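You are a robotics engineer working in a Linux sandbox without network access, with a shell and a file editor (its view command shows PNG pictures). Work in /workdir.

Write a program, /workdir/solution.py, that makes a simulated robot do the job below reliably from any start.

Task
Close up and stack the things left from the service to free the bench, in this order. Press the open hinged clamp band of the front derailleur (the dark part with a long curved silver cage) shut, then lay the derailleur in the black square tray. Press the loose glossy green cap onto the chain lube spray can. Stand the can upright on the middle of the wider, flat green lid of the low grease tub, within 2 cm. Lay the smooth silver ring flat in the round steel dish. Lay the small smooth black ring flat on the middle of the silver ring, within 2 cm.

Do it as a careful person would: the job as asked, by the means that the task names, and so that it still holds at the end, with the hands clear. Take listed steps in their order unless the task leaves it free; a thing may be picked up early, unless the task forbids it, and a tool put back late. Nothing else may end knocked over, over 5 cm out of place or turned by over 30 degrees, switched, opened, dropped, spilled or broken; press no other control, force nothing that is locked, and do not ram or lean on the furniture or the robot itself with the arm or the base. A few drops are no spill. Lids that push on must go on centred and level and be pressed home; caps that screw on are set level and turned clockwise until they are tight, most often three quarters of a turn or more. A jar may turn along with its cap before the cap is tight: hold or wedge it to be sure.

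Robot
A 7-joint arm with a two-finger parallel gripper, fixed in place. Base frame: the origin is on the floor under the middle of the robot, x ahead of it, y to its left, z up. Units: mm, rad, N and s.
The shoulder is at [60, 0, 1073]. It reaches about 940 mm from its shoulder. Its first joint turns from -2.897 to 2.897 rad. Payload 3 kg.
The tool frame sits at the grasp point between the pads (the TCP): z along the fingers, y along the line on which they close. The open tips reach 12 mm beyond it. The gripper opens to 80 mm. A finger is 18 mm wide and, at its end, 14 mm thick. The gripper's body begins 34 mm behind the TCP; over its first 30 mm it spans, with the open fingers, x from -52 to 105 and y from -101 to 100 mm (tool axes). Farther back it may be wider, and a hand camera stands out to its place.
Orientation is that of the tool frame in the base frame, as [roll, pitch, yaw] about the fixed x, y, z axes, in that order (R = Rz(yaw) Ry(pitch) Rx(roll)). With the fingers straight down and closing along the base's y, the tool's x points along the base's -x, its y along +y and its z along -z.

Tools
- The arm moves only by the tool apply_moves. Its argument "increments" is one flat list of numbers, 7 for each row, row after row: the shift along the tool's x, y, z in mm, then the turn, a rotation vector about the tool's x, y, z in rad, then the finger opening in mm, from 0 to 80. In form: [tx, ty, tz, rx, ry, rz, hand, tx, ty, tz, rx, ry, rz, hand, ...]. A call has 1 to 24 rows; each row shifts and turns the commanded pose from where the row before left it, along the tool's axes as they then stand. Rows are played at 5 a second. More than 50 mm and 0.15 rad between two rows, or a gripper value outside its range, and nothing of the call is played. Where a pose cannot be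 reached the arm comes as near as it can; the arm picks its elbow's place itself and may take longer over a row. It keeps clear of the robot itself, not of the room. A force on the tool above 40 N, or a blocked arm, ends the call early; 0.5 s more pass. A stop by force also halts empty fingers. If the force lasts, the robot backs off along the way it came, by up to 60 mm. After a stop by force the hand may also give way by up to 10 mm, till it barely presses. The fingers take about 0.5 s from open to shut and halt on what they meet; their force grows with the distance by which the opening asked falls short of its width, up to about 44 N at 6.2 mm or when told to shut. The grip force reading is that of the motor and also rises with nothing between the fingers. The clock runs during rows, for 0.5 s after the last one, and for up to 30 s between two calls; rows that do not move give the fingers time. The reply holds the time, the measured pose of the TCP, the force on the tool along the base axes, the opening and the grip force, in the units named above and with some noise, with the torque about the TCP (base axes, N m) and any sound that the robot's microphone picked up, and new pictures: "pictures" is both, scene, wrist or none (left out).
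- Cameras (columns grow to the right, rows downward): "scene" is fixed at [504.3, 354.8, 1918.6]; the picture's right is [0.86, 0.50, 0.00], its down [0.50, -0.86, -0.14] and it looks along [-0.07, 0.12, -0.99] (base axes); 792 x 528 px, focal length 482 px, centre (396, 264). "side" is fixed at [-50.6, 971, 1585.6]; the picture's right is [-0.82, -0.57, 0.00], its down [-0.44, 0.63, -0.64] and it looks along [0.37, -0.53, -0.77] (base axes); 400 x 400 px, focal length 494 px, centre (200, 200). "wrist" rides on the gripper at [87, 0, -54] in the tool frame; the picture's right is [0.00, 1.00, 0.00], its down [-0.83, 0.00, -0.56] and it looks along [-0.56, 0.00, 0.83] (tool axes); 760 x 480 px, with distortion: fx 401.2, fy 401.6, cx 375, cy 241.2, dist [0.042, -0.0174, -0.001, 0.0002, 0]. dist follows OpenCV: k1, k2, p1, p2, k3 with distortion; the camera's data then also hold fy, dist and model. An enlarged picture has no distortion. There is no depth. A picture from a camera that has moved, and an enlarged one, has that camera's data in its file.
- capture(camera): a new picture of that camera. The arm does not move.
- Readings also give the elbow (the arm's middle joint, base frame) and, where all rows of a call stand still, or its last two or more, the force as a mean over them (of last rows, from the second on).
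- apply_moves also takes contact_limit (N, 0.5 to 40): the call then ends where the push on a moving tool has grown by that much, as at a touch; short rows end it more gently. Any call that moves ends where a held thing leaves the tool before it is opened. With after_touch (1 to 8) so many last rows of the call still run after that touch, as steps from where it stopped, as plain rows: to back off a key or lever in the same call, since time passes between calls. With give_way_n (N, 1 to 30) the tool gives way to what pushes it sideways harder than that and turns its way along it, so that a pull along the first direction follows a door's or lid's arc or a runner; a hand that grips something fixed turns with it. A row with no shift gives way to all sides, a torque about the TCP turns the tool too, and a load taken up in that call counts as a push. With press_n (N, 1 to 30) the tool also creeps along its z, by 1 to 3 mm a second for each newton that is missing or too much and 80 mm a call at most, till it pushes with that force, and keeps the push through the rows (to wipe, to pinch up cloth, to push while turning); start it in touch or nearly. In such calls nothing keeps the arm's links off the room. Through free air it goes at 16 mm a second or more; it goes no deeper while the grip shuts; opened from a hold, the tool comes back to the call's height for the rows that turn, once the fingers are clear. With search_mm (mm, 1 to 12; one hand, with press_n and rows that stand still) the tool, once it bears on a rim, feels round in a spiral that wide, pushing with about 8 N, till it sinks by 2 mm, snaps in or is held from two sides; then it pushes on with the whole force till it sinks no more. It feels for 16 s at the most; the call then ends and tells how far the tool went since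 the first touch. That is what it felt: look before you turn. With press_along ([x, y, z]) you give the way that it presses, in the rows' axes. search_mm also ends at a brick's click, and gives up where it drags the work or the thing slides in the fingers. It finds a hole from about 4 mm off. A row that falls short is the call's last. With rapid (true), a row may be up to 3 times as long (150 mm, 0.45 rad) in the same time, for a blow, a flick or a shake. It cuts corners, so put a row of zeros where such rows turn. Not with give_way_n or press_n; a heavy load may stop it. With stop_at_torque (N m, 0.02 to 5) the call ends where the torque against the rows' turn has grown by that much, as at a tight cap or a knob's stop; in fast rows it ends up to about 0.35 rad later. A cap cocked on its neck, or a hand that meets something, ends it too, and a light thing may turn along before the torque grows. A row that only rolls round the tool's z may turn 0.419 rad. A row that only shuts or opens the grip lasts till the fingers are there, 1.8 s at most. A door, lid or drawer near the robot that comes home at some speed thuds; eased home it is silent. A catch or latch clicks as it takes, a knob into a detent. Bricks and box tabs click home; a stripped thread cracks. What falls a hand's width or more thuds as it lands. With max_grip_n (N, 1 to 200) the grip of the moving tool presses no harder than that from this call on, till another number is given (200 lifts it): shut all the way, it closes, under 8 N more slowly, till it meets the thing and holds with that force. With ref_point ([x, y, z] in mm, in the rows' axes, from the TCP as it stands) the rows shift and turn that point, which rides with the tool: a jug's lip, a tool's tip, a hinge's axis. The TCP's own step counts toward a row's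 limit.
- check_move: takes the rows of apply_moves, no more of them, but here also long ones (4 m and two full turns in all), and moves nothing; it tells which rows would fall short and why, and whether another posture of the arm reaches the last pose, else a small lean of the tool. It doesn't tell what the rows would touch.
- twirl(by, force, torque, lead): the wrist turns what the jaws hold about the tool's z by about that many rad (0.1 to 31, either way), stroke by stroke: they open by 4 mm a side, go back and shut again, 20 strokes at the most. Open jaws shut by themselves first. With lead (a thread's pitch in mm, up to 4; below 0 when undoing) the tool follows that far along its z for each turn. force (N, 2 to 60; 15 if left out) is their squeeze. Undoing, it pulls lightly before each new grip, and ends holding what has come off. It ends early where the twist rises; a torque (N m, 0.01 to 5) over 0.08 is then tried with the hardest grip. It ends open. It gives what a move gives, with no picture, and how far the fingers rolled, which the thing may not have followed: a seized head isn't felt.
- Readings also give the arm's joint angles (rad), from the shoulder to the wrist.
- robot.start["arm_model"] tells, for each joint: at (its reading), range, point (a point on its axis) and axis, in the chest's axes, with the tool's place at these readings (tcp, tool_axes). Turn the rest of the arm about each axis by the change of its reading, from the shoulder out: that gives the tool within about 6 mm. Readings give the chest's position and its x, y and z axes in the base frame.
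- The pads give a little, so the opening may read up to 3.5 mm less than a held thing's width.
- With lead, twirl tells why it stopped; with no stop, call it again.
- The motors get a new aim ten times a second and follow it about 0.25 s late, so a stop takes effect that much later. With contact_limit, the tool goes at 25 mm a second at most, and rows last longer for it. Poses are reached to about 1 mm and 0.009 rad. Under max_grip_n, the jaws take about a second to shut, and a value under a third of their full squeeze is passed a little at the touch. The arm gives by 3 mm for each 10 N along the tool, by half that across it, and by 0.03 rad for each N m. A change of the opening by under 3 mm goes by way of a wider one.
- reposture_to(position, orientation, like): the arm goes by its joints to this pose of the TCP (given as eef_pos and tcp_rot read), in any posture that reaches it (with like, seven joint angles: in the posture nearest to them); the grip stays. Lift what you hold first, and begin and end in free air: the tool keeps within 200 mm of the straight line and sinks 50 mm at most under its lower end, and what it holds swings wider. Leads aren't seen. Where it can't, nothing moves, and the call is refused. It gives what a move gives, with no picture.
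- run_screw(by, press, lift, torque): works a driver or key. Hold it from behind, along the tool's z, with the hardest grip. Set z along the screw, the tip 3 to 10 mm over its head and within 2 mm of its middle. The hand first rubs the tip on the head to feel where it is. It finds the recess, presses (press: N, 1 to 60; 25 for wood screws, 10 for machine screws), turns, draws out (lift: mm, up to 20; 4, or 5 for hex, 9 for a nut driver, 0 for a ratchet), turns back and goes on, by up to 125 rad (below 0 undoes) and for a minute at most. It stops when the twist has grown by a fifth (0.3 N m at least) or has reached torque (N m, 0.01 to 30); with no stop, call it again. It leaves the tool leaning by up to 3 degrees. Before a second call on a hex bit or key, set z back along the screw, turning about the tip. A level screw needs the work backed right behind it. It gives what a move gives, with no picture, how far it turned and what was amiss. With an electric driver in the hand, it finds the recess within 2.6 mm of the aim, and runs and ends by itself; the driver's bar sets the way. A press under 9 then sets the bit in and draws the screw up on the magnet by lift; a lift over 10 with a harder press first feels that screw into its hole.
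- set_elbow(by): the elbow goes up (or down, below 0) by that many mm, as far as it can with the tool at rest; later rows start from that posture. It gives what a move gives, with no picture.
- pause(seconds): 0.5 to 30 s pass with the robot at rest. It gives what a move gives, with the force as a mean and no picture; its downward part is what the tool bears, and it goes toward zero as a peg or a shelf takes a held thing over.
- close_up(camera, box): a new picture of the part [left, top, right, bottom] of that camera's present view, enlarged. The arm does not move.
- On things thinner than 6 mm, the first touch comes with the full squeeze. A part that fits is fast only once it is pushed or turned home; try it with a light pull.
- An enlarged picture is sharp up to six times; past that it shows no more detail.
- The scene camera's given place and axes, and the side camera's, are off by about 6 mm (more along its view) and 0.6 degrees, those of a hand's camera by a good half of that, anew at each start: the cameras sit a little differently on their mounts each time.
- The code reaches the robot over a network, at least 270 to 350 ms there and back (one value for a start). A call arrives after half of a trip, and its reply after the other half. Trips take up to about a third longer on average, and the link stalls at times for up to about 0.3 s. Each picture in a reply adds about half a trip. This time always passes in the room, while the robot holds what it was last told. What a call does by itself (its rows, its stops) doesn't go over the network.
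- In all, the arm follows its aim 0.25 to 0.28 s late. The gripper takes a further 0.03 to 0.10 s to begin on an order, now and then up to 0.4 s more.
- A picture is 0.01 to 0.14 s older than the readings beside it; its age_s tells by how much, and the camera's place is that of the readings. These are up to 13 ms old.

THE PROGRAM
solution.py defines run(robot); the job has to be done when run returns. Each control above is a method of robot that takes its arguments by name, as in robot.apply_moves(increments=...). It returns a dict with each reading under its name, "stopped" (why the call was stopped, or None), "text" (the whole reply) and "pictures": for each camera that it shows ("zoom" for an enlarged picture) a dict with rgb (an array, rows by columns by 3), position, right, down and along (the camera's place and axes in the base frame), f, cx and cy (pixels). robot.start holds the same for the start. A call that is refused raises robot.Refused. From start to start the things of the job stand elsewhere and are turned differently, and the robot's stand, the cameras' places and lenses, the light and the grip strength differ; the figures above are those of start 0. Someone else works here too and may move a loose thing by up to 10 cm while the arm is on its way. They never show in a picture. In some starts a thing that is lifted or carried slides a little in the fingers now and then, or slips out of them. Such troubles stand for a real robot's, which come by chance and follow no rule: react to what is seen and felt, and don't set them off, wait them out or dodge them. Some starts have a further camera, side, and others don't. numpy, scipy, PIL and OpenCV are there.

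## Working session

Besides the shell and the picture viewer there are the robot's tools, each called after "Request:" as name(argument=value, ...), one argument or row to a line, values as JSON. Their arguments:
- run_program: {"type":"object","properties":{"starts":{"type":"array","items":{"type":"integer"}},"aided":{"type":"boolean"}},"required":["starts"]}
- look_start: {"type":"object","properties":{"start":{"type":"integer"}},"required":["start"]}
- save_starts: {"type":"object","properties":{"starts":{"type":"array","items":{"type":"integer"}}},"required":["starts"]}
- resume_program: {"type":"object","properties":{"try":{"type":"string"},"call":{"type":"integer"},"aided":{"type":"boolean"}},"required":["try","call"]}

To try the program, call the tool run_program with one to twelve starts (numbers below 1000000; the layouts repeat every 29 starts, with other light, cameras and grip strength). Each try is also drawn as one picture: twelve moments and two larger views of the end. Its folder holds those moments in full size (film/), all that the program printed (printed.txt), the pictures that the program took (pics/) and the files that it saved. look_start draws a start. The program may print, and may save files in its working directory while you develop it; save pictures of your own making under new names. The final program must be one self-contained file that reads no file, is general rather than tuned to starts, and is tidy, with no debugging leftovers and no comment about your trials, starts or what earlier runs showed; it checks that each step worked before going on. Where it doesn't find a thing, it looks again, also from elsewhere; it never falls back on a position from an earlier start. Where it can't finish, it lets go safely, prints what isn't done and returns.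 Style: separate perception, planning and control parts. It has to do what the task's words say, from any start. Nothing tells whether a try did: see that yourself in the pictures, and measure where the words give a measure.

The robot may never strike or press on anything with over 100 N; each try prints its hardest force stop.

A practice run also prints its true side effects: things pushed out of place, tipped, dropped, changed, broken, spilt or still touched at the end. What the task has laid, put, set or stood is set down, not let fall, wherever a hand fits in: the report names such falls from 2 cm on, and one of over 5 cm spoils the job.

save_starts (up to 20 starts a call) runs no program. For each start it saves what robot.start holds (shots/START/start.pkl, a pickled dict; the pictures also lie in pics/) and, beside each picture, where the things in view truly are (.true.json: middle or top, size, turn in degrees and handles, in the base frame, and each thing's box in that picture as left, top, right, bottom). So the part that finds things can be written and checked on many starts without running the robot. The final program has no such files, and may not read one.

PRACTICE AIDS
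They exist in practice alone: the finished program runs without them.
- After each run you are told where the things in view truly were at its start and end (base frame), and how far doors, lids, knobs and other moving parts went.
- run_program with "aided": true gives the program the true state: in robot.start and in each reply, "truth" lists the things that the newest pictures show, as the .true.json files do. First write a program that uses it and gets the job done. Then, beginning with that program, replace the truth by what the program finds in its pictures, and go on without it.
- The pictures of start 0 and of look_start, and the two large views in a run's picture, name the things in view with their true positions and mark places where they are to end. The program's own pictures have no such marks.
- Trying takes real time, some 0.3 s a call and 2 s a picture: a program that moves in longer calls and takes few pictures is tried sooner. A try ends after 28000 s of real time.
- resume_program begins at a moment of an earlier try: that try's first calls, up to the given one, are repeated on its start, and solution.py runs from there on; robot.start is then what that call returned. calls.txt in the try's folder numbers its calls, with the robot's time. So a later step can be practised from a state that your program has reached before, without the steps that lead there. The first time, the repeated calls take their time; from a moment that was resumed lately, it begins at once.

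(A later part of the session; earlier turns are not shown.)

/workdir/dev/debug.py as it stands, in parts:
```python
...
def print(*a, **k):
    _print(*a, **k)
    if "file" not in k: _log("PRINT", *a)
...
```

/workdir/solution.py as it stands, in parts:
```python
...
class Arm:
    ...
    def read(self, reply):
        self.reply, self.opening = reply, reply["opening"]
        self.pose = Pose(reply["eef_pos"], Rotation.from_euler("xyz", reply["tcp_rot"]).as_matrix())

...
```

Request:
run_program(
  starts=[150,151,152,153,154,155,156,157,158,159],
)

```text
start 150: the program ran to its end; ended at 484 s after 244 calls; force stops 0; side effects: none; picture: runs/069_start150/film.png
truly, at the start (base frame, mm): derailleur clamp band middle [649.0, 390.0, 798.0], turned to 100.0 degrees (shut 0.0, open 100.0); front derailleur middle [607.0, 376.0, 778.0], turned 145.0 degrees; gear tray top [799.0, 319.0, 763.0], turned -145.0 degrees; chain lube can middle [20.0, 803.0, 841.0], turned 5.0 degrees; grease tub lid middle [237.0, 746.0, 802.0], turned -45.0 degrees; headset cup middle [389.0, 365.0, 766.0], turned -134.0 degrees; parts dish top [341.0, 501.0, 774.0], turned 152.0 degrees; headset spacer middle [497.0, 353.0, 765.0], turned -170.0 degrees; lid middle [155.0, 636.0, 783.0], turned -45.0 degrees
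truly, at the end (base frame, mm): derailleur clamp band middle [786.0, 268.0, 790.0], turned to 0.1 degrees (shut 0.0, open 100.0); front derailleur middle [793.0, 294.0, 782.0], turned 74.0 degrees; gear tray top [799.0, 319.0, 763.0], turned -145.0 degrees; chain lube can middle [238.0, 747.0, 890.0], turned -10.0 degrees; grease tub lid middle [237.0, 746.0, 802.0], turned -45.0 degrees; headset cup middle [340.0, 501.0, 780.0], turned -119.0 degrees; parts dish top [341.0, 501.0, 774.0], turned 152.0 degrees; headset spacer middle [341.0, 501.0, 791.0], turned -155.0 degrees; lid middle [238.0, 747.0, 962.0], turned 121.0 degrees; grease tub middle [237.0, 746.0, 782.0], turned -45.0 degrees; tyre lever middle [343.0, 856.0, 764.0], turned 39.0 degrees; tyre lever middle [321.0, 886.0, 764.0], turned 46.0 degrees; left pedal middle [459.0, 714.0, 772.0], turned -33.0 degrees; tyre lever middle [300.0, 916.0, 764.0], turned 53.0 degrees; bell lever middle [218.0, 950.0, 777.0], turned to -0.0 degrees (shut 0.0, open 20.0); steel parts dish middle [341.0, 501.0, 781.0], turned 152.0 degrees
truly, parts that move: derailleur clamp band turns from 0 (shut) to 100 (open) degrees: 100 at the start, -0 to 100 on the way, 0.1 at the end; derailleur cable arm turns from 0 (shut) to 25 (open) degrees: -0 at the start, -0 to -0 on the way, -0 at the end; derailleur cage slides from 0 (shut) to 12 (open) mm: -0 at the start, -0 to -0 on the way, -0 at the end; left pedal spindle turns from 0 (shut) to 360 (open) degrees: -0 at the start, -0 to -0 on the way, -0 at the end; bell lever turns from 0 (shut) to 20 (open) degrees: -0 at the start, -0 to -0 on the way, -0 at the end; kickstand foot slides from 0 (shut) to 40 (open) mm: 0 at the start, 0 to 0 on the way, 0 at the end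; kickstand lock collar turns from 0 (shut) to 180 (open) degrees: -0 at the start, -0 to -0 on the way, -0 at the end; lamp key slides from 0 (shut) to 2 (open) mm: -0 at the start, -0 to -0 on the way, -0 at the end
All steps are done.

start 151: the program ran to its end; ended at 441 s after 233 calls; force stops 0; side effects: none; picture: runs/069_start151/film.png
truly, at the start (base frame, mm): derailleur clamp band middle [466.0, 218.0, 798.0], turned to 100.0 degrees (shut 0.0, open 100.0); front derailleur middle [509.0, 227.0, 778.0], turned -40.0 degrees; gear tray top [747.0, 199.0, 763.0], turned 49.0 degrees; chain lube can middle [9.0, 740.0, 841.0], turned 146.0 degrees; grease tub lid middle [202.0, 569.0, 802.0], turned -45.0 degrees; headset cup middle [429.0, 160.0, 766.0], turned 101.0 degrees; parts dish top [281.0, 373.0, 774.0], turned 162.0 degrees; headset spacer middle [457.0, 326.0, 765.0], turned -117.0 degrees; steel parts dish middle [281.0, 373.0, 781.0], turned 162.0 degrees; derailleur cage middle [526.0, 194.0, 802.0], slid to -0.0 (shut 0.0, open 12.0); worn brake pad middle [508.0, 448.0, 765.0], turned -55.0 degrees; derailleur cable arm middle [586.0, 269.0, 798.0], turned to -0.0 degrees (shut 0.0, open 25.0); left pedal spindle middle [471.0, 507.0, 772.0], turned to -0.0 degrees (shut 0.0, open 360.0); left pedal middle [424.0, 537.0, 772.0], turned -33.0 degrees; lid middle [120.0, 460.0, 783.0], turned -45.0 degrees; new brake pad middle [551.0, 488.0, 765.0], turned -46.0 degrees
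truly, at the end (base frame, mm): derailleur clamp band middle [735.0, 220.0, 790.0], turned to 0.1 degrees (shut 0.0, open 100.0); front derailleur middle [744.0, 194.0, 782.0], turned -71.0 degrees; gear tray top [747.0, 199.0, 763.0], turned 49.0 degrees; chain lube can middle [202.0, 570.0, 890.0], turned 131.0 degrees; grease tub lid middle [202.0, 569.0, 802.0], turned -45.0 degrees; headset cup middle [281.0, 373.0, 780.0], turned 147.0 degrees; parts dish top [281.0, 373.0, 774.0], turned 163.0 degrees; headset spacer middle [281.0, 373.0, 791.0], turned -102.0 degrees; lid middle [202.0, 570.0, 962.0], turned -45.0 degrees; grease tub middle [202.0, 569.0, 782.0], turned -45.0 degrees; tyre lever middle [308.0, 679.0, 764.0], turned 39.0 degrees; tyre lever middle [286.0, 709.0, 764.0], turned 46.0 degrees; bell lever middle [183.0, 773.0, 777.0], turned to -0.0 degrees (shut 0.0, open 20.0); tyre lever middle [265.0, 739.0, 764.0], turned 53.0 degrees; steel parts dish middle [281.0, 373.0, 781.0], turned 163.0 degrees; bicycle bell middle [204.0, 819.0, 782.0], turned -25.0 degrees
truly, parts that move: derailleur clamp band turns from 0 (shut) to 100 (open) degrees: 100 at the start, -0 to 100 on the way, 0.1 at the end; derailleur cage slides from 0 (shut) to 12 (open) mm: -0 at the start, -0 to -0 on the way, -0 at the end; derailleur cable arm turns from 0 (shut) to 25 (open) degrees: -0 at the start, -0 to -0 on the way, -0 at the end; left pedal spindle turns from 0 (shut) to 360 (open) degrees: -0 at the start, -0 to -0 on the way, -0 at the end; bell lever turns from 0 (shut) to 20 (open) degrees: -0 at the start, -0 to -0 on the way, -0 at the end; lamp key slides from 0 (shut) to 2 (open) mm: -0 at the start, -0 to -0 on the way, -0 at the end; kickstand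 foot slides from 0 (shut) to 40 (open) mm: 0 at the start, 0 to 0 on the way, 0 at the end; kickstand lock collar turns from 0 (shut) to 180 (open) degrees: -0 at the start, -0 to -0 on the way, -0 at the end
All steps are done.

start 152: the program ran to its end; ended at 452 s after 228 calls; force stops 0; side effects: none; picture: runs/069_start152/film.png
truly, at the start (base frame, mm): derailleur clamp band middle [580.0, 504.0, 798.0], turned to 100.0 degrees (shut 0.0, open 100.0); front derailleur middle [539.0, 487.0, 778.0], turned 151.0 degrees; gear tray top [703.0, 403.0, 763.0], turned 148.0 degrees; chain lube can middle [102.0, 868.0, 841.0], turned -33.0 degrees; grease tub lid middle [202.0, 781.0, 802.0], turned -45.0 degrees; headset cup middle [424.0, 402.0, 766.0], turned -135.0 degrees; parts dish top [293.0, 633.0, 774.0], turned -45.0 degrees; headset spacer middle [346.0, 496.0, 765.0], turned 90.0 degrees; derailleur cable arm middle [471.0, 431.0, 798.0], turned to -0.0 degrees (shut 0.0, open 25.0); derailleur cage middle [517.0, 517.0, 802.0], slid to -0.0 (shut 0.0, open 12.0)
truly, at the end (base frame, mm): derailleur clamp band middle [701.0, 392.0, 790.0], turned to 0.2 degrees (shut 0.0, open 100.0); front derailleur middle [680.0, 376.0, 782.0], turned -143.0 degrees; gear tray top [703.0, 403.0, 763.0], turned 148.0 degrees; chain lube can middle [201.0, 782.0, 890.0], turned -48.0 degrees; grease tub lid middle [202.0, 781.0, 802.0], turned -45.0 degrees; headset cup middle [294.0, 633.0, 780.0], turned -120.0 degrees; parts dish top [293.0, 633.0, 774.0], turned -45.0 degrees; headset spacer middle [294.0, 633.0, 791.0], turned 106.0 degrees; lid middle [201.0, 782.0, 962.0], turned 15.0 degrees; grease tub middle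 [202.0, 781.0, 782.0], turned -45.0 degrees; steel parts dish middle [293.0, 633.0, 781.0], turned -45.0 degrees; tyre lever middle [308.0, 891.0, 764.0], turned 39.0 degrees; tyre lever middle [286.0, 921.0, 764.0], turned 46.0 degrees; tyre lever middle [265.0, 951.0, 764.0], turned 53.0 degrees; bell lever middle [183.0, 985.0, 777.0], turned to -0.0 degrees (shut 0.0, open 20.0); left pedal middle [424.0, 750.0, 772.0], turned -33.0 degrees
truly, parts that move: derailleur clamp band turns from 0 (shut) to 100 (open) degrees: 100 at the start, -0 to 100 on the way, 0.2 at the end; derailleur cable arm turns from 0 (shut) to 25 (open) degrees: -0 at the start, -0 to -0 on the way, -0 at the end; derailleur cage slides from 0 (shut) to 12 (open) mm: -0 at the start, -0 to -0 on the way, -0 at the end; left pedal spindle turns from 0 (shut) to 360 (open) degrees: -0 at the start, -0 to -0 on the way, -0 at the end; right pedal spindle turns from 0 (shut) to 360 (open) degrees: -0 at the start, -0 to -0 on the way, -0 at the end; bell lever turns from 0 (shut) to 20 (open) degrees: -0 at the start, -0 to -0 on the way, -0 at the end; kickstand foot slides from 0 (shut) to 40 (open) mm: 0 at the start, 0 to 0 on the way, 0 at the end; kickstand lock collar turns from 0 (shut) to 180 (open) degrees: -0 at the start, -0 to -0 on the way, -0 at the end
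All steps are done.

start 153: the program ran to its end; ended at 589 s after 294 calls; force stops 0; side effects: none; picture: runs/069_start153/film.png
truly, at the start (base frame, mm): derailleur clamp band middle [650.0, 343.0, 798.0], turned to 100.0 degrees (shut 0.0, open 100.0); front derailleur middle [643.0, 299.0, 778.0], turned -151.0 degrees; gear tray top [835.0, 213.0, 763.0], turned -145.0 degrees; chain lube can middle [101.0, 786.0, 841.0], turned 116.0 degrees; grease tub lid middle [272.0, 640.0, 802.0], turned -45.0 degrees; headset cup middle [437.0, 269.0, 766.0], turned 65.0 degrees; parts dish top [436.0, 460.0, 774.0], turned -146.0 degrees; headset spacer middle [347.0, 357.0, 765.0], turned 33.0 degrees; derailleur cage middle [606.0, 296.0, 802.0], slid to -0.0 (shut 0.0, open 12.0); derailleur cable arm middle [655.0, 212.0, 798.0], turned to -0.0 degrees (shut 0.0, open 25.0)
truly, at the end (base frame, mm): derailleur clamp band middle [817.0, 197.0, 790.0], turned to -0.0 degrees (shut 0.0, open 100.0); front derailleur middle [843.0, 204.0, 782.0], turned 16.0 degrees; gear tray top [835.0, 213.0, 763.0], turned -145.0 degrees; chain lube can middle [275.0, 643.0, 890.0], turned 102.0 degrees; grease tub lid middle [272.0, 640.0, 802.0], turned -45.0 degrees; headset cup middle [437.0, 460.0, 780.0], turned 80.0 degrees; parts dish top [436.0, 460.0, 774.0], turned -146.0 degrees; headset spacer middle [437.0, 460.0, 791.0], turned -15.0 degrees; lid middle [275.0, 643.0, 962.0], turned 75.0 degrees; grease tub middle [272.0, 640.0, 782.0], turned -45.0 degrees; tyre lever middle [379.0, 749.0, 764.0], turned 39.0 degrees; tyre lever middle [357.0, 780.0, 764.0], turned 46.0 degrees; steel parts dish middle [436.0, 460.0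, 781.0], turned -146.0 degrees; tyre lever middle [335.0, 810.0, 764.0], turned 53.0 degrees; left pedal middle [495.0, 608.0, 772.0], turned -33.0 degrees; bell lever middle [253.0, 844.0, 777.0], turned to -0.0 degrees (shut 0.0, open 20.0)
truly, parts that move: derailleur clamp band turns from 0 (shut) to 100 (open) degrees: 100 at the start, -0 to 100 on the way, -0 at the end; derailleur cage slides from 0 (shut) to 12 (open) mm: -0 at the start, -0 to -0 on the way, -0 at the end; derailleur cable arm turns from 0 (shut) to 25 (open) degrees: -0 at the start, -0 to -0 on the way, -0 at the end; left pedal spindle turns from 0 (shut) to 360 (open) degrees: -0 at the start, -0 to -0 on the way, -0 at the end; bell lever turns from 0 (shut) to 20 (open) degrees: -0 at the start, -0 to -0 on the way, -0 at the end; lamp key slides from 0 (shut) to 2 (open) mm: -0 at the start, -0 to -0 on the way, -0 at the end; kickstand foot slides from 0 (shut) to 40 (open) mm: 0 at the start, 0 to 0 on the way, 0 at the end; kickstand lock collar turns from 0 (shut) to 180 (open) degrees: -0 at the start, -0 to -0 on the way, -0 at the end
press the cap onto the can: stopped in row 24: the held thing left the tool; the commanded pose is now the measured one
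All steps are done.

start 154: the program ran to its end; ended at 469 s after 249 calls; force stops 0; side effects: none; picture: runs/069_start154/film.png
truly, at the start (base frame, mm): derailleur clamp band middle [604.0, 460.0, 798.0], turned to 100.0 degrees (shut 0.0, open 100.0); front derailleur middle [566.0, 438.0, 778.0], turned 158.0 degrees; gear tray top [785.0, 344.0, 763.0], turned -158.0 degrees; chain lube can middle [152.0, 886.0, 841.0], turned 96.0 degrees; grease tub lid middle [237.0, 746.0, 802.0], turned -45.0 degrees; headset cup middle [465.0, 552.0, 766.0], turned -71.0 degrees; parts dish top [350.0, 612.0, 774.0], turned 134.0 degrees; headset spacer middle [344.0, 423.0, 765.0], turned 172.0 degrees; derailleur cable arm middle [507.0, 374.0, 798.0], turned to -0.0 degrees (shut 0.0, open 25.0); derailleur cage middle [540.0, 464.0, 802.0], slid to -0.0 (shut 0.0, open 12.0); steel parts dish middle [350.0, 612.0, 781.0], turned 134.0 degrees
truly, at the end (base frame, mm): derailleur clamp band middle [762.0, 297.0, 790.0], turned to 0.2 degrees (shut 0.0, open 100.0); front derailleur middle [775.0, 321.0, 782.0], turned 61.0 degrees; gear tray top [786.0, 344.0, 763.0], turned -158.0 degrees; chain lube can middle [237.0, 746.0, 890.0], turned 65.0 degrees; grease tub lid middle [237.0, 746.0, 802.0], turned -45.0 degrees; headset cup middle [351.0, 611.0, 780.0], turned -41.0 degrees; parts dish top [350.0, 612.0, 774.0], turned 134.0 degrees; headset spacer middle [352.0, 613.0, 791.0], turned -172.0 degrees; lid middle [237.0, 746.0, 962.0], turned 14.0 degrees; grease tub middle [237.0, 746.0, 782.0], turned -45.0 degrees; steel parts dish middle [350.0, 612.0, 781.0], turned 134.0 degrees; tyre lever middle [344.0,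 856.0, 764.0], turned 39.0 degrees; tyre lever middle [322.0, 886.0, 764.0], turned 46.0 degrees; left pedal middle [460.0, 714.0, 772.0], turned -33.0 degrees; tyre lever middle [300.0, 916.0, 764.0], turned 53.0 degrees; bell lever middle [218.0, 950.0, 777.0], turned to -0.0 degrees (shut 0.0, open 20.0)
truly, parts that move: derailleur clamp band turns from 0 (shut) to 100 (open) degrees: 100 at the start, -0 to 100 on the way, 0.2 at the end; derailleur cable arm turns from 0 (shut) to 25 (open) degrees: -0 at the start, -0 to -0 on the way, -0 at the end; derailleur cage slides from 0 (shut) to 12 (open) mm: -0 at the start, -0 to -0 on the way, -0 at the end; left pedal spindle turns from 0 (shut) to 360 (open) degrees: -0 at the start, -0 to -0 on the way, -0 at the end; bell lever turns from 0 (shut) to 20 (open) degrees: -0 at the start, -0 to -0 on the way, -0 at the end; kickstand foot slides from 0 (shut) to 40 (open) mm: 0 at the start, 0 to 0 on the way, 0 at the end; kickstand lock collar turns from 0 (shut) to 180 (open) degrees: -0 at the start, -0 to -0 on the way, -0 at the end; lamp key slides from 0 (shut) to 2 (open) mm: -0 at the start, -0 to -0 on the way, -0 at the end
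All steps are done.

start 155: the program ran to its end; ended at 462 s after 234 calls; force stops 0; side effects: none; picture: runs/069_start155/film.png
truly, at the start (base frame, mm): derailleur clamp band middle [537.0, 388.0, 799.0], turned to 100.0 degrees (shut 0.0, open 100.0); front derailleur middle [538.0, 432.0, 779.0], turned 37.0 degrees; gear tray top [713.0, 335.0, 763.0], turned -69.0 degrees; chain lube can middle [142.0, 856.0, 841.0], turned -41.0 degrees; grease tub lid middle [201.0, 781.0, 802.0], turned -45.0 degrees; headset cup middle [398.0, 632.0, 766.0], turned 130.0 degrees; parts dish top [269.0, 551.0, 774.0], turned -54.0 degrees; headset spacer middle [393.0, 464.0, 765.0], turned 50.0 degrees; steel parts dish middle [269.0, 551.0, 781.0], turned -54.0 degrees; derailleur cable arm middle [515.0, 516.0, 797.0], turned to -0.0 degrees (shut 0.0, open 25.0); lid middle [120.0, 672.0, 783.0], turned -45.0 degrees; derailleur cage middle [574.0, 440.0, 803.0], slid to -0.0 (shut 0.0, open 12.0); worn brake pad middle [508.0, 660.0, 765.0], turned -55.0 degrees
truly, at the end (base frame, mm): derailleur clamp band middle [723.0, 313.0, 790.0], turned to -0.0 degrees (shut 0.0, open 100.0); front derailleur middle [723.0, 340.0, 782.0], turned 91.0 degrees; gear tray top [713.0, 335.0, 763.0], turned -69.0 degrees; chain lube can middle [201.0, 782.0, 890.0], turned -41.0 degrees; grease tub lid middle [201.0, 781.0, 802.0], turned -45.0 degrees; headset cup middle [269.0, 551.0, 780.0], turned 130.0 degrees; parts dish top [269.0, 551.0, 774.0], turned -54.0 degrees; headset spacer middle [268.0, 551.0, 791.0], turned 60.0 degrees; lid middle [201.0, 782.0, 962.0], turned 30.0 degrees; grease tub middle [201.0, 781.0, 782.0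], turned -45.0 degrees; left pedal middle [424.0, 750.0, 772.0], turned -33.0 degrees; steel parts dish middle [269.0, 551.0, 781.0], turned -54.0 degrees; tyre lever middle [308.0, 891.0, 764.0], turned 39.0 degrees; left pedal spindle middle [471.0, 719.0, 772.0], turned to -0.0 degrees (shut 0.0, open 360.0); tyre lever middle [286.0, 921.0, 764.0], turned 46.0 degrees; tyre lever middle [264.0, 951.0, 764.0], turned 53.0 degrees
truly, parts that move: derailleur clamp band turns from 0 (shut) to 100 (open) degrees: 100 at the start, -0 to 100 on the way, -0 at the end; derailleur cable arm turns from 0 (shut) to 25 (open) degrees: -0 at the start, -0 to -0 on the way, -0 at the end; derailleur cage slides from 0 (shut) to 12 (open) mm: -0 at the start, -0 to -0 on the way, -0 at the end; left pedal spindle turns from 0 (shut) to 360 (open) degrees: -0 at the start, -0 to -0 on the way, -0 at the end; bell lever turns from 0 (shut) to 20 (open) degrees: -0 at the start, -0 to -0 on the way, -0 at the end; kickstand foot slides from 0 (shut) to 40 (open) mm: 0 at the start, 0 to 0 on the way, 0 at the end; kickstand lock collar turns from 0 (shut) to 180 (open) degrees: -0 at the start, -0 to -0 on the way, -0 at the end; lamp key slides from 0 (shut) to 2 (open) mm: -0 at the start, -0 to -0 on the way, -0 at the end
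All steps are done.

start 156: the program ran to its end; ended at 492 s after 253 calls; force stops 0; side effects: none; picture: runs/069_start156/film.png
truly, at the start (base frame, mm): derailleur clamp band middle [639.0, -108.0, 798.0], turned to 100.0 degrees (shut 0.0, open 100.0); front derailleur middle [627.0, -65.0, 778.0], turned 53.0 degrees; gear tray top [767.0, -252.0, 763.0], turned -4.0 degrees; chain lube can middle [470.0, 676.0, 841.0], turned 86.0 degrees; grease tub lid middle [645.0, 410.0, 802.0], turned -90.0 degrees; headset cup middle [663.0, 168.0, 766.0], turned 158.0 degrees; parts dish top [519.0, 213.0, 774.0], turned 23.0 degrees; headset spacer middle [494.0, -33.0, 765.0], turned 73.0 degrees; steel parts dish middle [519.0, 213.0, 781.0], turned 23.0 degrees; derailleur cable arm middle [580.0, 9.0, 798.0], turned to -0.0 degrees (shut 0.0, open 25.0); derailleur cage middle [659.0, -47.0, 802.0], slid to -0.0 (shut 0.0, open 12.0); lid middle [510.0, 390.0, 783.0], turned -90.0 degrees
truly, at the end (base frame, mm): derailleur clamp band middle [786.0, -218.0, 790.0], turned to 0.1 degrees (shut 0.0, open 100.0); front derailleur middle [767.0, -237.0, 782.0], turned -134.0 degrees; gear tray top [767.0, -252.0, 763.0], turned -4.0 degrees; chain lube can middle [643.0, 409.0, 890.0], turned 56.0 degrees; grease tub lid middle [645.0, 410.0, 802.0], turned -90.0 degrees; headset cup middle [518.0, 213.0, 780.0], turned 173.0 degrees; parts dish top [519.0, 213.0, 774.0], turned 23.0 degrees; headset spacer middle [518.0, 213.0, 791.0], turned 102.0 degrees; lid middle [643.0, 409.0, 962.0], turned 45.0 degrees; grease tub middle [645.0, 410.0, 782.0], turned -90.0 degrees; tyre lever middle [798.0, 412.0, 764.0], turned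 -6.0 degrees; tyre lever middle [804.0, 449.0, 764.0], turned 1.0 degrees; bell lever middle [776.0, 568.0, 777.0], turned to -0.0 degrees (shut 0.0, open 20.0); tyre lever middle [810.0, 485.0, 764.0], turned 8.0 degrees; steel parts dish middle [519.0, 213.0, 781.0], turned 23.0 degrees; bicycle bell middle [824.0, 585.0, 782.0], turned -70.0 degrees
truly, parts that move: derailleur clamp band turns from 0 (shut) to 100 (open) degrees: 100 at the start, -0 to 100 on the way, 0.1 at the end; derailleur cable arm turns from 0 (shut) to 25 (open) degrees: -0 at the start, -0 to -0 on the way, -0 at the end; derailleur cage slides from 0 (shut) to 12 (open) mm: -0 at the start, -0 to -0 on the way, -0 at the end; left pedal spindle turns from 0 (shut) to 360 (open) degrees: -0 at the start, -0 to -0 on the way, -0 at the end; kickstand foot slides from 0 (shut) to 40 (open) mm: 0 at the start, 0 to 0 on the way, 0 at the end; bell lever turns from 0 (shut) to 20 (open) degrees: -0 at the start, -0 to -0 on the way, -0 at the end; lamp key slides from 0 (shut) to 2 (open) mm: -0 at the start, -0 to -0 on the way, -0 at the end; kickstand lock collar turns from 0 (shut) to 180 (open) degrees: -0 at the start, -0 to -0 on the way, -0 at the end
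All steps are done.

start 157: the program ran to its end; ended at 441 s after 232 calls; force stops 0; side effects: none; picture: runs/069_start157/film.png
truly, at the start (base frame, mm): derailleur clamp band middle [598.0, 233.0, 798.0], turned to 100.0 degrees (shut 0.0, open 100.0); front derailleur middle [642.0, 234.0, 778.0], turned -50.0 degrees; gear tray top [834.0, 81.0, 763.0], turned -47.0 degrees; chain lube can middle [182.0, 687.0, 841.0], turned 140.0 degrees; grease tub lid middle [343.0, 499.0, 802.0], turned -45.0 degrees; headset cup middle [576.0, 281.0, 766.0], turned -36.0 degrees; parts dish top [406.0, 307.0, 774.0], turned 40.0 degrees; headset spacer middle [538.0, 173.0, 765.0], turned 50.0 degrees; lid middle [261.0, 389.0, 783.0], turned -45.0 degrees
truly, at the end (base frame, mm): derailleur clamp band middle [833.0, 112.0, 790.0], turned to 0.0 degrees (shut 0.0, open 100.0); front derailleur middle [843.0, 87.0, 782.0], turned -68.0 degrees; gear tray top [834.0, 81.0, 763.0], turned -47.0 degrees; chain lube can middle [341.0, 499.0, 890.0], turned 126.0 degrees; grease tub lid middle [343.0, 499.0, 802.0], turned -45.0 degrees; headset cup middle [406.0, 308.0, 780.0], turned -20.0 degrees; parts dish top [406.0, 307.0, 774.0], turned 40.0 degrees; headset spacer middle [406.0, 309.0, 791.0], turned 63.0 degrees; lid middle [341.0, 499.0, 962.0], turned -44.0 degrees; grease tub middle [343.0, 499.0, 782.0], turned -45.0 degrees; tyre lever middle [450.0, 608.0, 764.0], turned 39.0 degrees; tyre lever middle [428.0, 638.0, 764.0], turned 46.0 degrees; bell lever middle [324.0, 703.0, 777.0], turned to -0.0 degrees (shut 0.0, open 20.0); tyre lever middle [406.0, 668.0, 764.0], turned 53.0 degrees; steel parts dish middle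 [406.0, 307.0, 781.0], turned 40.0 degrees; bicycle bell middle [345.0, 749.0, 782.0], turned -25.0 degrees
truly, parts that move: derailleur clamp band turns from 0 (shut) to 100 (open) degrees: 100 at the start, -0 to 100 on the way, 0 at the end; bell lever turns from 0 (shut) to 20 (open) degrees: -0 at the start, -0 to -0 on the way, -0 at the end; left pedal spindle turns from 0 (shut) to 360 (open) degrees: -0 at the start, -0 to -0 on the way, -0 at the end; lamp key slides from 0 (shut) to 2 (open) mm: -0 at the start, -0 to -0 on the way, -0 at the end; derailleur cage slides from 0 (shut) to 12 (open) mm: -0 at the start, -0 to -0 on the way, -0 at the end; derailleur cable arm turns from 0 (shut) to 25 (open) degrees: -0 at the start, -0 to -0 on the way, -0 at the end; right pedal spindle turns from 0 (shut) to 360 (open) degrees: -0 at the start, -0 to -0 on the way, -0 at the end; kickstand foot slides from 0 (shut) to 40 (open) mm: 0 at the start, 0 to 0 on the way, 0 at the end
All steps are done.

start 158: the program ran to its end; ended at 513 s after 260 calls; force stops 0; side effects: none; picture: runs/069_start158/film.png
truly, at the start (base frame, mm): derailleur clamp band middle [515.0, 440.0, 798.0], turned to 100.0 degrees (shut 0.0, open 100.0); front derailleur middle [558.0, 445.0, 778.0], turned -45.0 degrees; gear tray top [753.0, 405.0, 763.0], turned -43.0 degrees; chain lube can middle [92.0, 771.0, 841.0], turned 29.0 degrees; grease tub lid middle [237.0, 817.0, 802.0], turned -45.0 degrees; headset cup middle [523.0, 559.0, 766.0], turned 39.0 degrees; parts dish top [363.0, 657.0, 774.0], turned -19.0 degrees; headset spacer middle [474.0, 477.0, 765.0], turned 13.0 degrees
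truly, at the end (base frame, mm): derailleur clamp band middle [739.0, 408.0, 790.0], turned to -0.0 degrees (shut 0.0, open 100.0); front derailleur middle [765.0, 416.0, 782.0], turned 17.0 degrees; gear tray top [753.0, 406.0, 763.0], turned -43.0 degrees; chain lube can middle [240.0, 817.0, 890.0], turned 75.0 degrees; grease tub lid middle [237.0, 817.0, 802.0], turned -45.0 degrees; headset cup middle [363.0, 657.0, 780.0], turned 60.0 degrees; parts dish top [363.0, 657.0, 774.0], turned -19.0 degrees; headset spacer middle [362.0, 658.0, 791.0], turned 28.0 degrees; lid middle [240.0, 817.0, 962.0], turned 1.0 degrees; grease tub middle [237.0, 817.0, 782.0], turned -45.0 degrees; steel parts dish middle [363.0, 657.0, 781.0], turned -19.0 degrees; tyre lever middle [344.0, 926.0, 764.0], turned 39.0 degrees; tyre lever middle [322.0, 956.0, 764.0], turned 46.0 degrees; left pedal middle [460.0, 785.0, 772.0], turned -33.0 degrees; bell lever middle [218.0, 1021.0, 777.0], turned to -0.0 degrees (shut 0.0, open 20.0); tyre lever middle [300.0, 986.0, 764.0], turned 53.0 degrees
truly, parts that move: derailleur clamp band turns from 0 (shut) to 100 (open) degrees: 100 at the start, -0 to 100 on the way, -0 at the end; derailleur cage slides from 0 (shut) to 12 (open) mm: -0 at the start, -0 to -0 on the way, -0 at the end; derailleur cable arm turns from 0 (shut) to 25 (open) degrees: -0 at the start, -0 to -0 on the way, -0 at the end; left pedal spindle turns from 0 (shut) to 360 (open) degrees: -0 at the start, -0 to -0 on the way, -0 at the end; bell lever turns from 0 (shut) to 20 (open) degrees: -0 at the start, -0 to -0 on the way, -0 at the end; kickstand foot slides from 0 (shut) to 40 (open) mm: 0 at the start, 0 to 0 on the way, 0 at the end; kickstand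 lock collar turns from 0 (shut) to 180 (open) degrees: -0 at the start, -0 to -0 on the way, -0 at the end; right pedal spindle turns from 0 (shut) to 360 (open) degrees: -0 at the start, -0 to -0 on the way, -0 at the end
lay the silver ring in the dish: stopped in row 10: the held thing left the tool; the commanded pose is now the measured one
All steps are done.

start 159: the program ran to its end; ended at 473 s after 246 calls; force stops 0; side effects: none; picture: runs/069_start159/film.png
truly, at the start (base frame, mm): derailleur clamp band middle [722.0, -79.0, 798.0], turned to 100.0 degrees (shut 0.0, open 100.0); front derailleur middle [683.0, -57.0, 778.0], turned 98.0 degrees; gear tray top [753.0, -237.0, 763.0], turned 89.0 degrees; chain lube can middle [527.0, 605.0, 841.0], turned -121.0 degrees; grease tub lid middle [695.0, 460.0, 802.0], turned -90.0 degrees; headset cup middle [533.0, -44.0, 766.0], turned -131.0 degrees; parts dish top [634.0, 269.0, 774.0], turned 107.0 degrees; headset spacer middle [592.0, 114.0, 765.0], turned 63.0 degrees; lid middle [560.0, 440.0, 783.0], turned -90.0 degrees; steel parts dish middle [634.0, 269.0, 781.0], turned 107.0 degrees; grease tub middle [695.0, 460.0, 782.0], turned -90.0 degrees
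truly, at the end (base frame, mm): derailleur clamp band middle [742.0, -241.0, 790.0], turned to -0.0 degrees (shut 0.0, open 100.0); front derailleur middle [716.0, -231.0, 782.0], turned 158.0 degrees; gear tray top [753.0, -237.0, 763.0], turned 89.0 degrees; chain lube can middle [698.0, 459.0, 890.0], turned -106.0 degrees; grease tub lid middle [695.0, 460.0, 802.0], turned -90.0 degrees; headset cup middle [634.0, 269.0, 780.0], turned -114.0 degrees; parts dish top [634.0, 269.0, 774.0], turned 107.0 degrees; headset spacer middle [634.0, 269.0, 791.0], turned 78.0 degrees; lid middle [698.0, 459.0, 962.0], turned -59.0 degrees; grease tub middle [695.0, 460.0, 782.0], turned -90.0 degrees; tyre lever middle [848.0, 462.0, 764.0], turned -6.0 degrees; steel parts dish middle [634.0, 269.0, 781.0], turned 107.0 degrees; tyre lever middle [854.0, 498.0, 764.0], turned 1.0 degrees; tyre lever middle [860.0, 535.0, 764.0], turned 8.0 degrees; bell lever middle [826.0, 617.0, 777.0], turned to -0.0 degrees (shut 0.0, open 20.0); left pedal middle [830.0, 280.0, 772.0], turned -78.0 degrees
truly, parts that move: derailleur clamp band turns from 0 (shut) to 100 (open) degrees: 100 at the start, -0 to 100 on the way, -0 at the end; derailleur cable arm turns from 0 (shut) to 25 (open) degrees: -0 at the start, -0 to -0 on the way, -0 at the end; derailleur cage slides from 0 (shut) to 12 (open) mm: -0 at the start, -0 to -0 on the way, -0 at the end; left pedal spindle turns from 0 (shut) to 360 (open) degrees: -0 at the start, -0 to -0 on the way, -0 at the end; right pedal spindle turns from 0 (shut) to 360 (open) degrees: -0 at the start, -0 to -0 on the way, -0 at the end; bell lever turns from 0 (shut) to 20 (open) degrees: -0 at the start, -0 to -0 on the way,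 -0 at the end; kickstand foot slides from 0 (shut) to 40 (open) mm: 0 at the start, 0 to 0 on the way, 0 at the end; kickstand lock collar turns from 0 (shut) to 180 (open) degrees: -0 at the start, -0 to -0 on the way, -0 at the end
All steps are done.
```

```bash
cd /workdir && md5sum solution.py keep/final_v5.py && wc -l solution.py && python -c "import ast;ast.parse(open('solution.py').read());print('parses')" && grep -nE "open\(|np\.load|pickle|imread|imwrite|\.save\(|truth" solution.py; grep -nE "^(import|from) " solution.py; grep -nE "^# ?[-=]|^# " solution.py | head -40; ls
```

```text
955544f2d30023060b94862633681752  solution.py
955544f2d30023060b94862633681752  keep/final_v5.py
2050 solution.py
parses
6:import contextlib
7:import copy
8:import functools
9:import itertools
10:import math
11:from collections import namedtuple
13:import cv2
14:import numpy as np
15:from scipy import fft, ndimage
16:from scipy.optimize import least_squares
17:from scipy.spatial import cKDTree
18:from scipy.spatial.transform import Rotation
20:# ======================================================================================
21:# Geometry
22:# ======================================================================================
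137:# ======================================================================================
138:# Perception: cameras, the shapes of the things, and finding those shapes in pictures
139:# ======================================================================================
235:# ---------------------------------------------------------------------------- shapes
447:# The derailleur's frame: z up from its foot, x along the clamp's hinge towards the cage.
498:# ---------------------------------------------------------------------------- fitting
782:# ---------------------------------------------------------------------------- calibration
850:# ---------------------------------------------------------------------------- the bench
852:# For each thing that may carry another: the height and the radius of the face on which it does.
857:# The match that tells a thing from what looks like it; a little less confirms it where it was before.
979:# ======================================================================================
980:# Planning: what the arm reaches, what the hand clears, and how things are held and placed
981:# ======================================================================================
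985:# How far the derailleur's body may sink about its band's hinge: in a sound hold, and once the band has slid.
1077:# A way to hold a thing: the TCP in the thing's frame, the width between the pads, and their opening before and after.
1399:# ======================================================================================
1400:# Control: moving the arm, looking with its camera, taking things and setting them down
1401:# ======================================================================================
1864:# ======================================================================================
1865:# The job: each step, the check that it holds, and their order
1866:# ======================================================================================
dev
keep
pics
runs
shots
solution.py
src
start0
view
```

```bash
cd /workdir && ls runs | tail -8; for d in $(ls -d runs/*069* runs/*067* 2>/dev/null); do echo "== $d"; ls $d | head -20; done; find runs -path '*069*' -name printed.txt | sort | while read f; do echo "--- $f"; tail -n 8 $f; done; find runs -path '*067*' -name printed.txt | sort | while read f; do echo "--- $f"; tail -n 8 $f; done
```

```text
069_start152
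069_start153
069_start154
069_start155
069_start156
069_start157
069_start158
069_start159
== runs/067_start140
calls.txt
film.png
printed.txt
solution.py
== runs/067_start141
calls.txt
film.png
printed.txt
solution.py
== runs/067_start142
calls.txt
film.png
printed.txt
solution.py
== runs/067_start143
calls.txt
film.png
printed.txt
solution.py
== runs/067_start144
calls.txt
film.png
printed.txt
solution.py
== runs/067_start145
calls.txt
film.png
printed.txt
solution.py
== runs/067_start146
calls.txt
film.png
printed.txt
solution.py
== runs/067_start147
calls.txt
film.png
printed.txt
solution.py
== runs/067_start148
calls.txt
film.png
printed.txt
solution.py
== runs/067_start149
calls.txt
film.png
printed.txt
solution.py
== runs/069_start150
calls.txt
film
film.png
pics
printed.txt
solution.py
== runs/069_start151
calls.txt
film
film.png
pics
printed.txt
solution.py
== runs/069_start152
calls.txt
film
film.png
pics
printed.txt
solution.py
== runs/069_start153
calls.txt
film
film.png
pics
printed.txt
solution.py
== runs/069_start154
calls.txt
film
film.png
pics
printed.txt
solution.py
== runs/069_start155
calls.txt
film
film.png
pics
printed.txt
solution.py
== runs/069_start156
calls.txt
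film
film.png
pics
printed.txt
solution.py
== runs/069_start157
calls.txt
film
film.png
pics
printed.txt
solution.py
== runs/069_start158
calls.txt
film
film.png
pics
printed.txt
solution.py
== runs/069_start159
calls.txt
film
film.png
pics
printed.txt
solution.py
--- runs/069_start150/printed.txt
All steps are done.
--- runs/069_start151/printed.txt
All steps are done.
--- runs/069_start152/printed.txt
All steps are done.
--- runs/069_start153/printed.txt
press the cap onto the can: stopped in row 24: the held thing left the tool; the commanded pose is now the measured one
All steps are done.
--- runs/069_start154/printed.txt
All steps are done.
--- runs/069_start155/printed.txt
All steps are done.
--- runs/069_start156/printed.txt
All steps are done.
--- runs/069_start157/printed.txt
All steps are done.
--- runs/069_start158/printed.txt
lay the silver ring in the dish: stopped in row 10: the held thing left the tool; the commanded pose is now the measured one
All steps are done.
--- runs/069_start159/printed.txt
All steps are done.
--- runs/067_start140/printed.txt
All steps are done.
--- runs/067_start141/printed.txt
stand the can on the grease tub: stopped in row 4: the held thing left the tool; the commanded pose is now the measured one
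stand the can on the grease tub: stopped in row 14: the held thing left the tool; the commanded pose is now the measured one
Stopping: the capped spray can was not found
Not done: stand the can on the grease tub; lay the silver ring in the dish; lay the black ring on the silver ring
--- runs/067_start142/printed.txt
All steps are done.
--- runs/067_start143/printed.txt
All steps are done.
--- runs/067_start144/printed.txt
All steps are done.
--- runs/067_start145/printed.txt
All steps are done.
--- runs/067_start146/printed.txt
press the cap onto the can: stopped in row 11: the held thing left the tool; the commanded pose is now the measured one
Stopping: the green cap was not found
Not done: press the cap onto the can; stand the can on the grease tub; lay the silver ring in the dish; lay the black ring on the silver ring
--- runs/067_start147/printed.txt
All steps are done.
--- runs/067_start148/printed.txt
lay the silver ring in the dish: the fingers met something on their way to the silver ring
All steps are done.
--- runs/067_start149/printed.txt
All steps are done.
```

```bash
cd /workdir && ls -d runs/068* && for d in runs/068*; do ls $d; md5sum $d/solution.py; cat $d/printed.txt | tail -n 10; head -n 3 $d/calls.txt | cut -c1-200; done; md5sum runs/067*/solution.py runs/069*/solution.py | cut -d' ' -f1 | sort | uniq -c
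```

```text
runs/068_start141
calls.txt
film
film.png
pics
printed.txt
solution.py
ef5472904e27a56cb5b62002a9fa0137  runs/068_start141/solution.py
wrist None
    chain lube can [808.0, 594.0, 793.0] 90
scene None
    chain lube can [808.0, 594.0, 793.0] 90
scene None
    chain lube can [808.0, 594.0, 793.0] 90
scene None
    chain lube can [808.0, 594.0, 793.0] 90
scene None
    chain lube can [808.0, 594.0, 793.0] 90
1 29.1 s apply_moves
2 31.2 s apply_moves
3 32.4 s set_elbow
     20 955544f2d30023060b94862633681752
```

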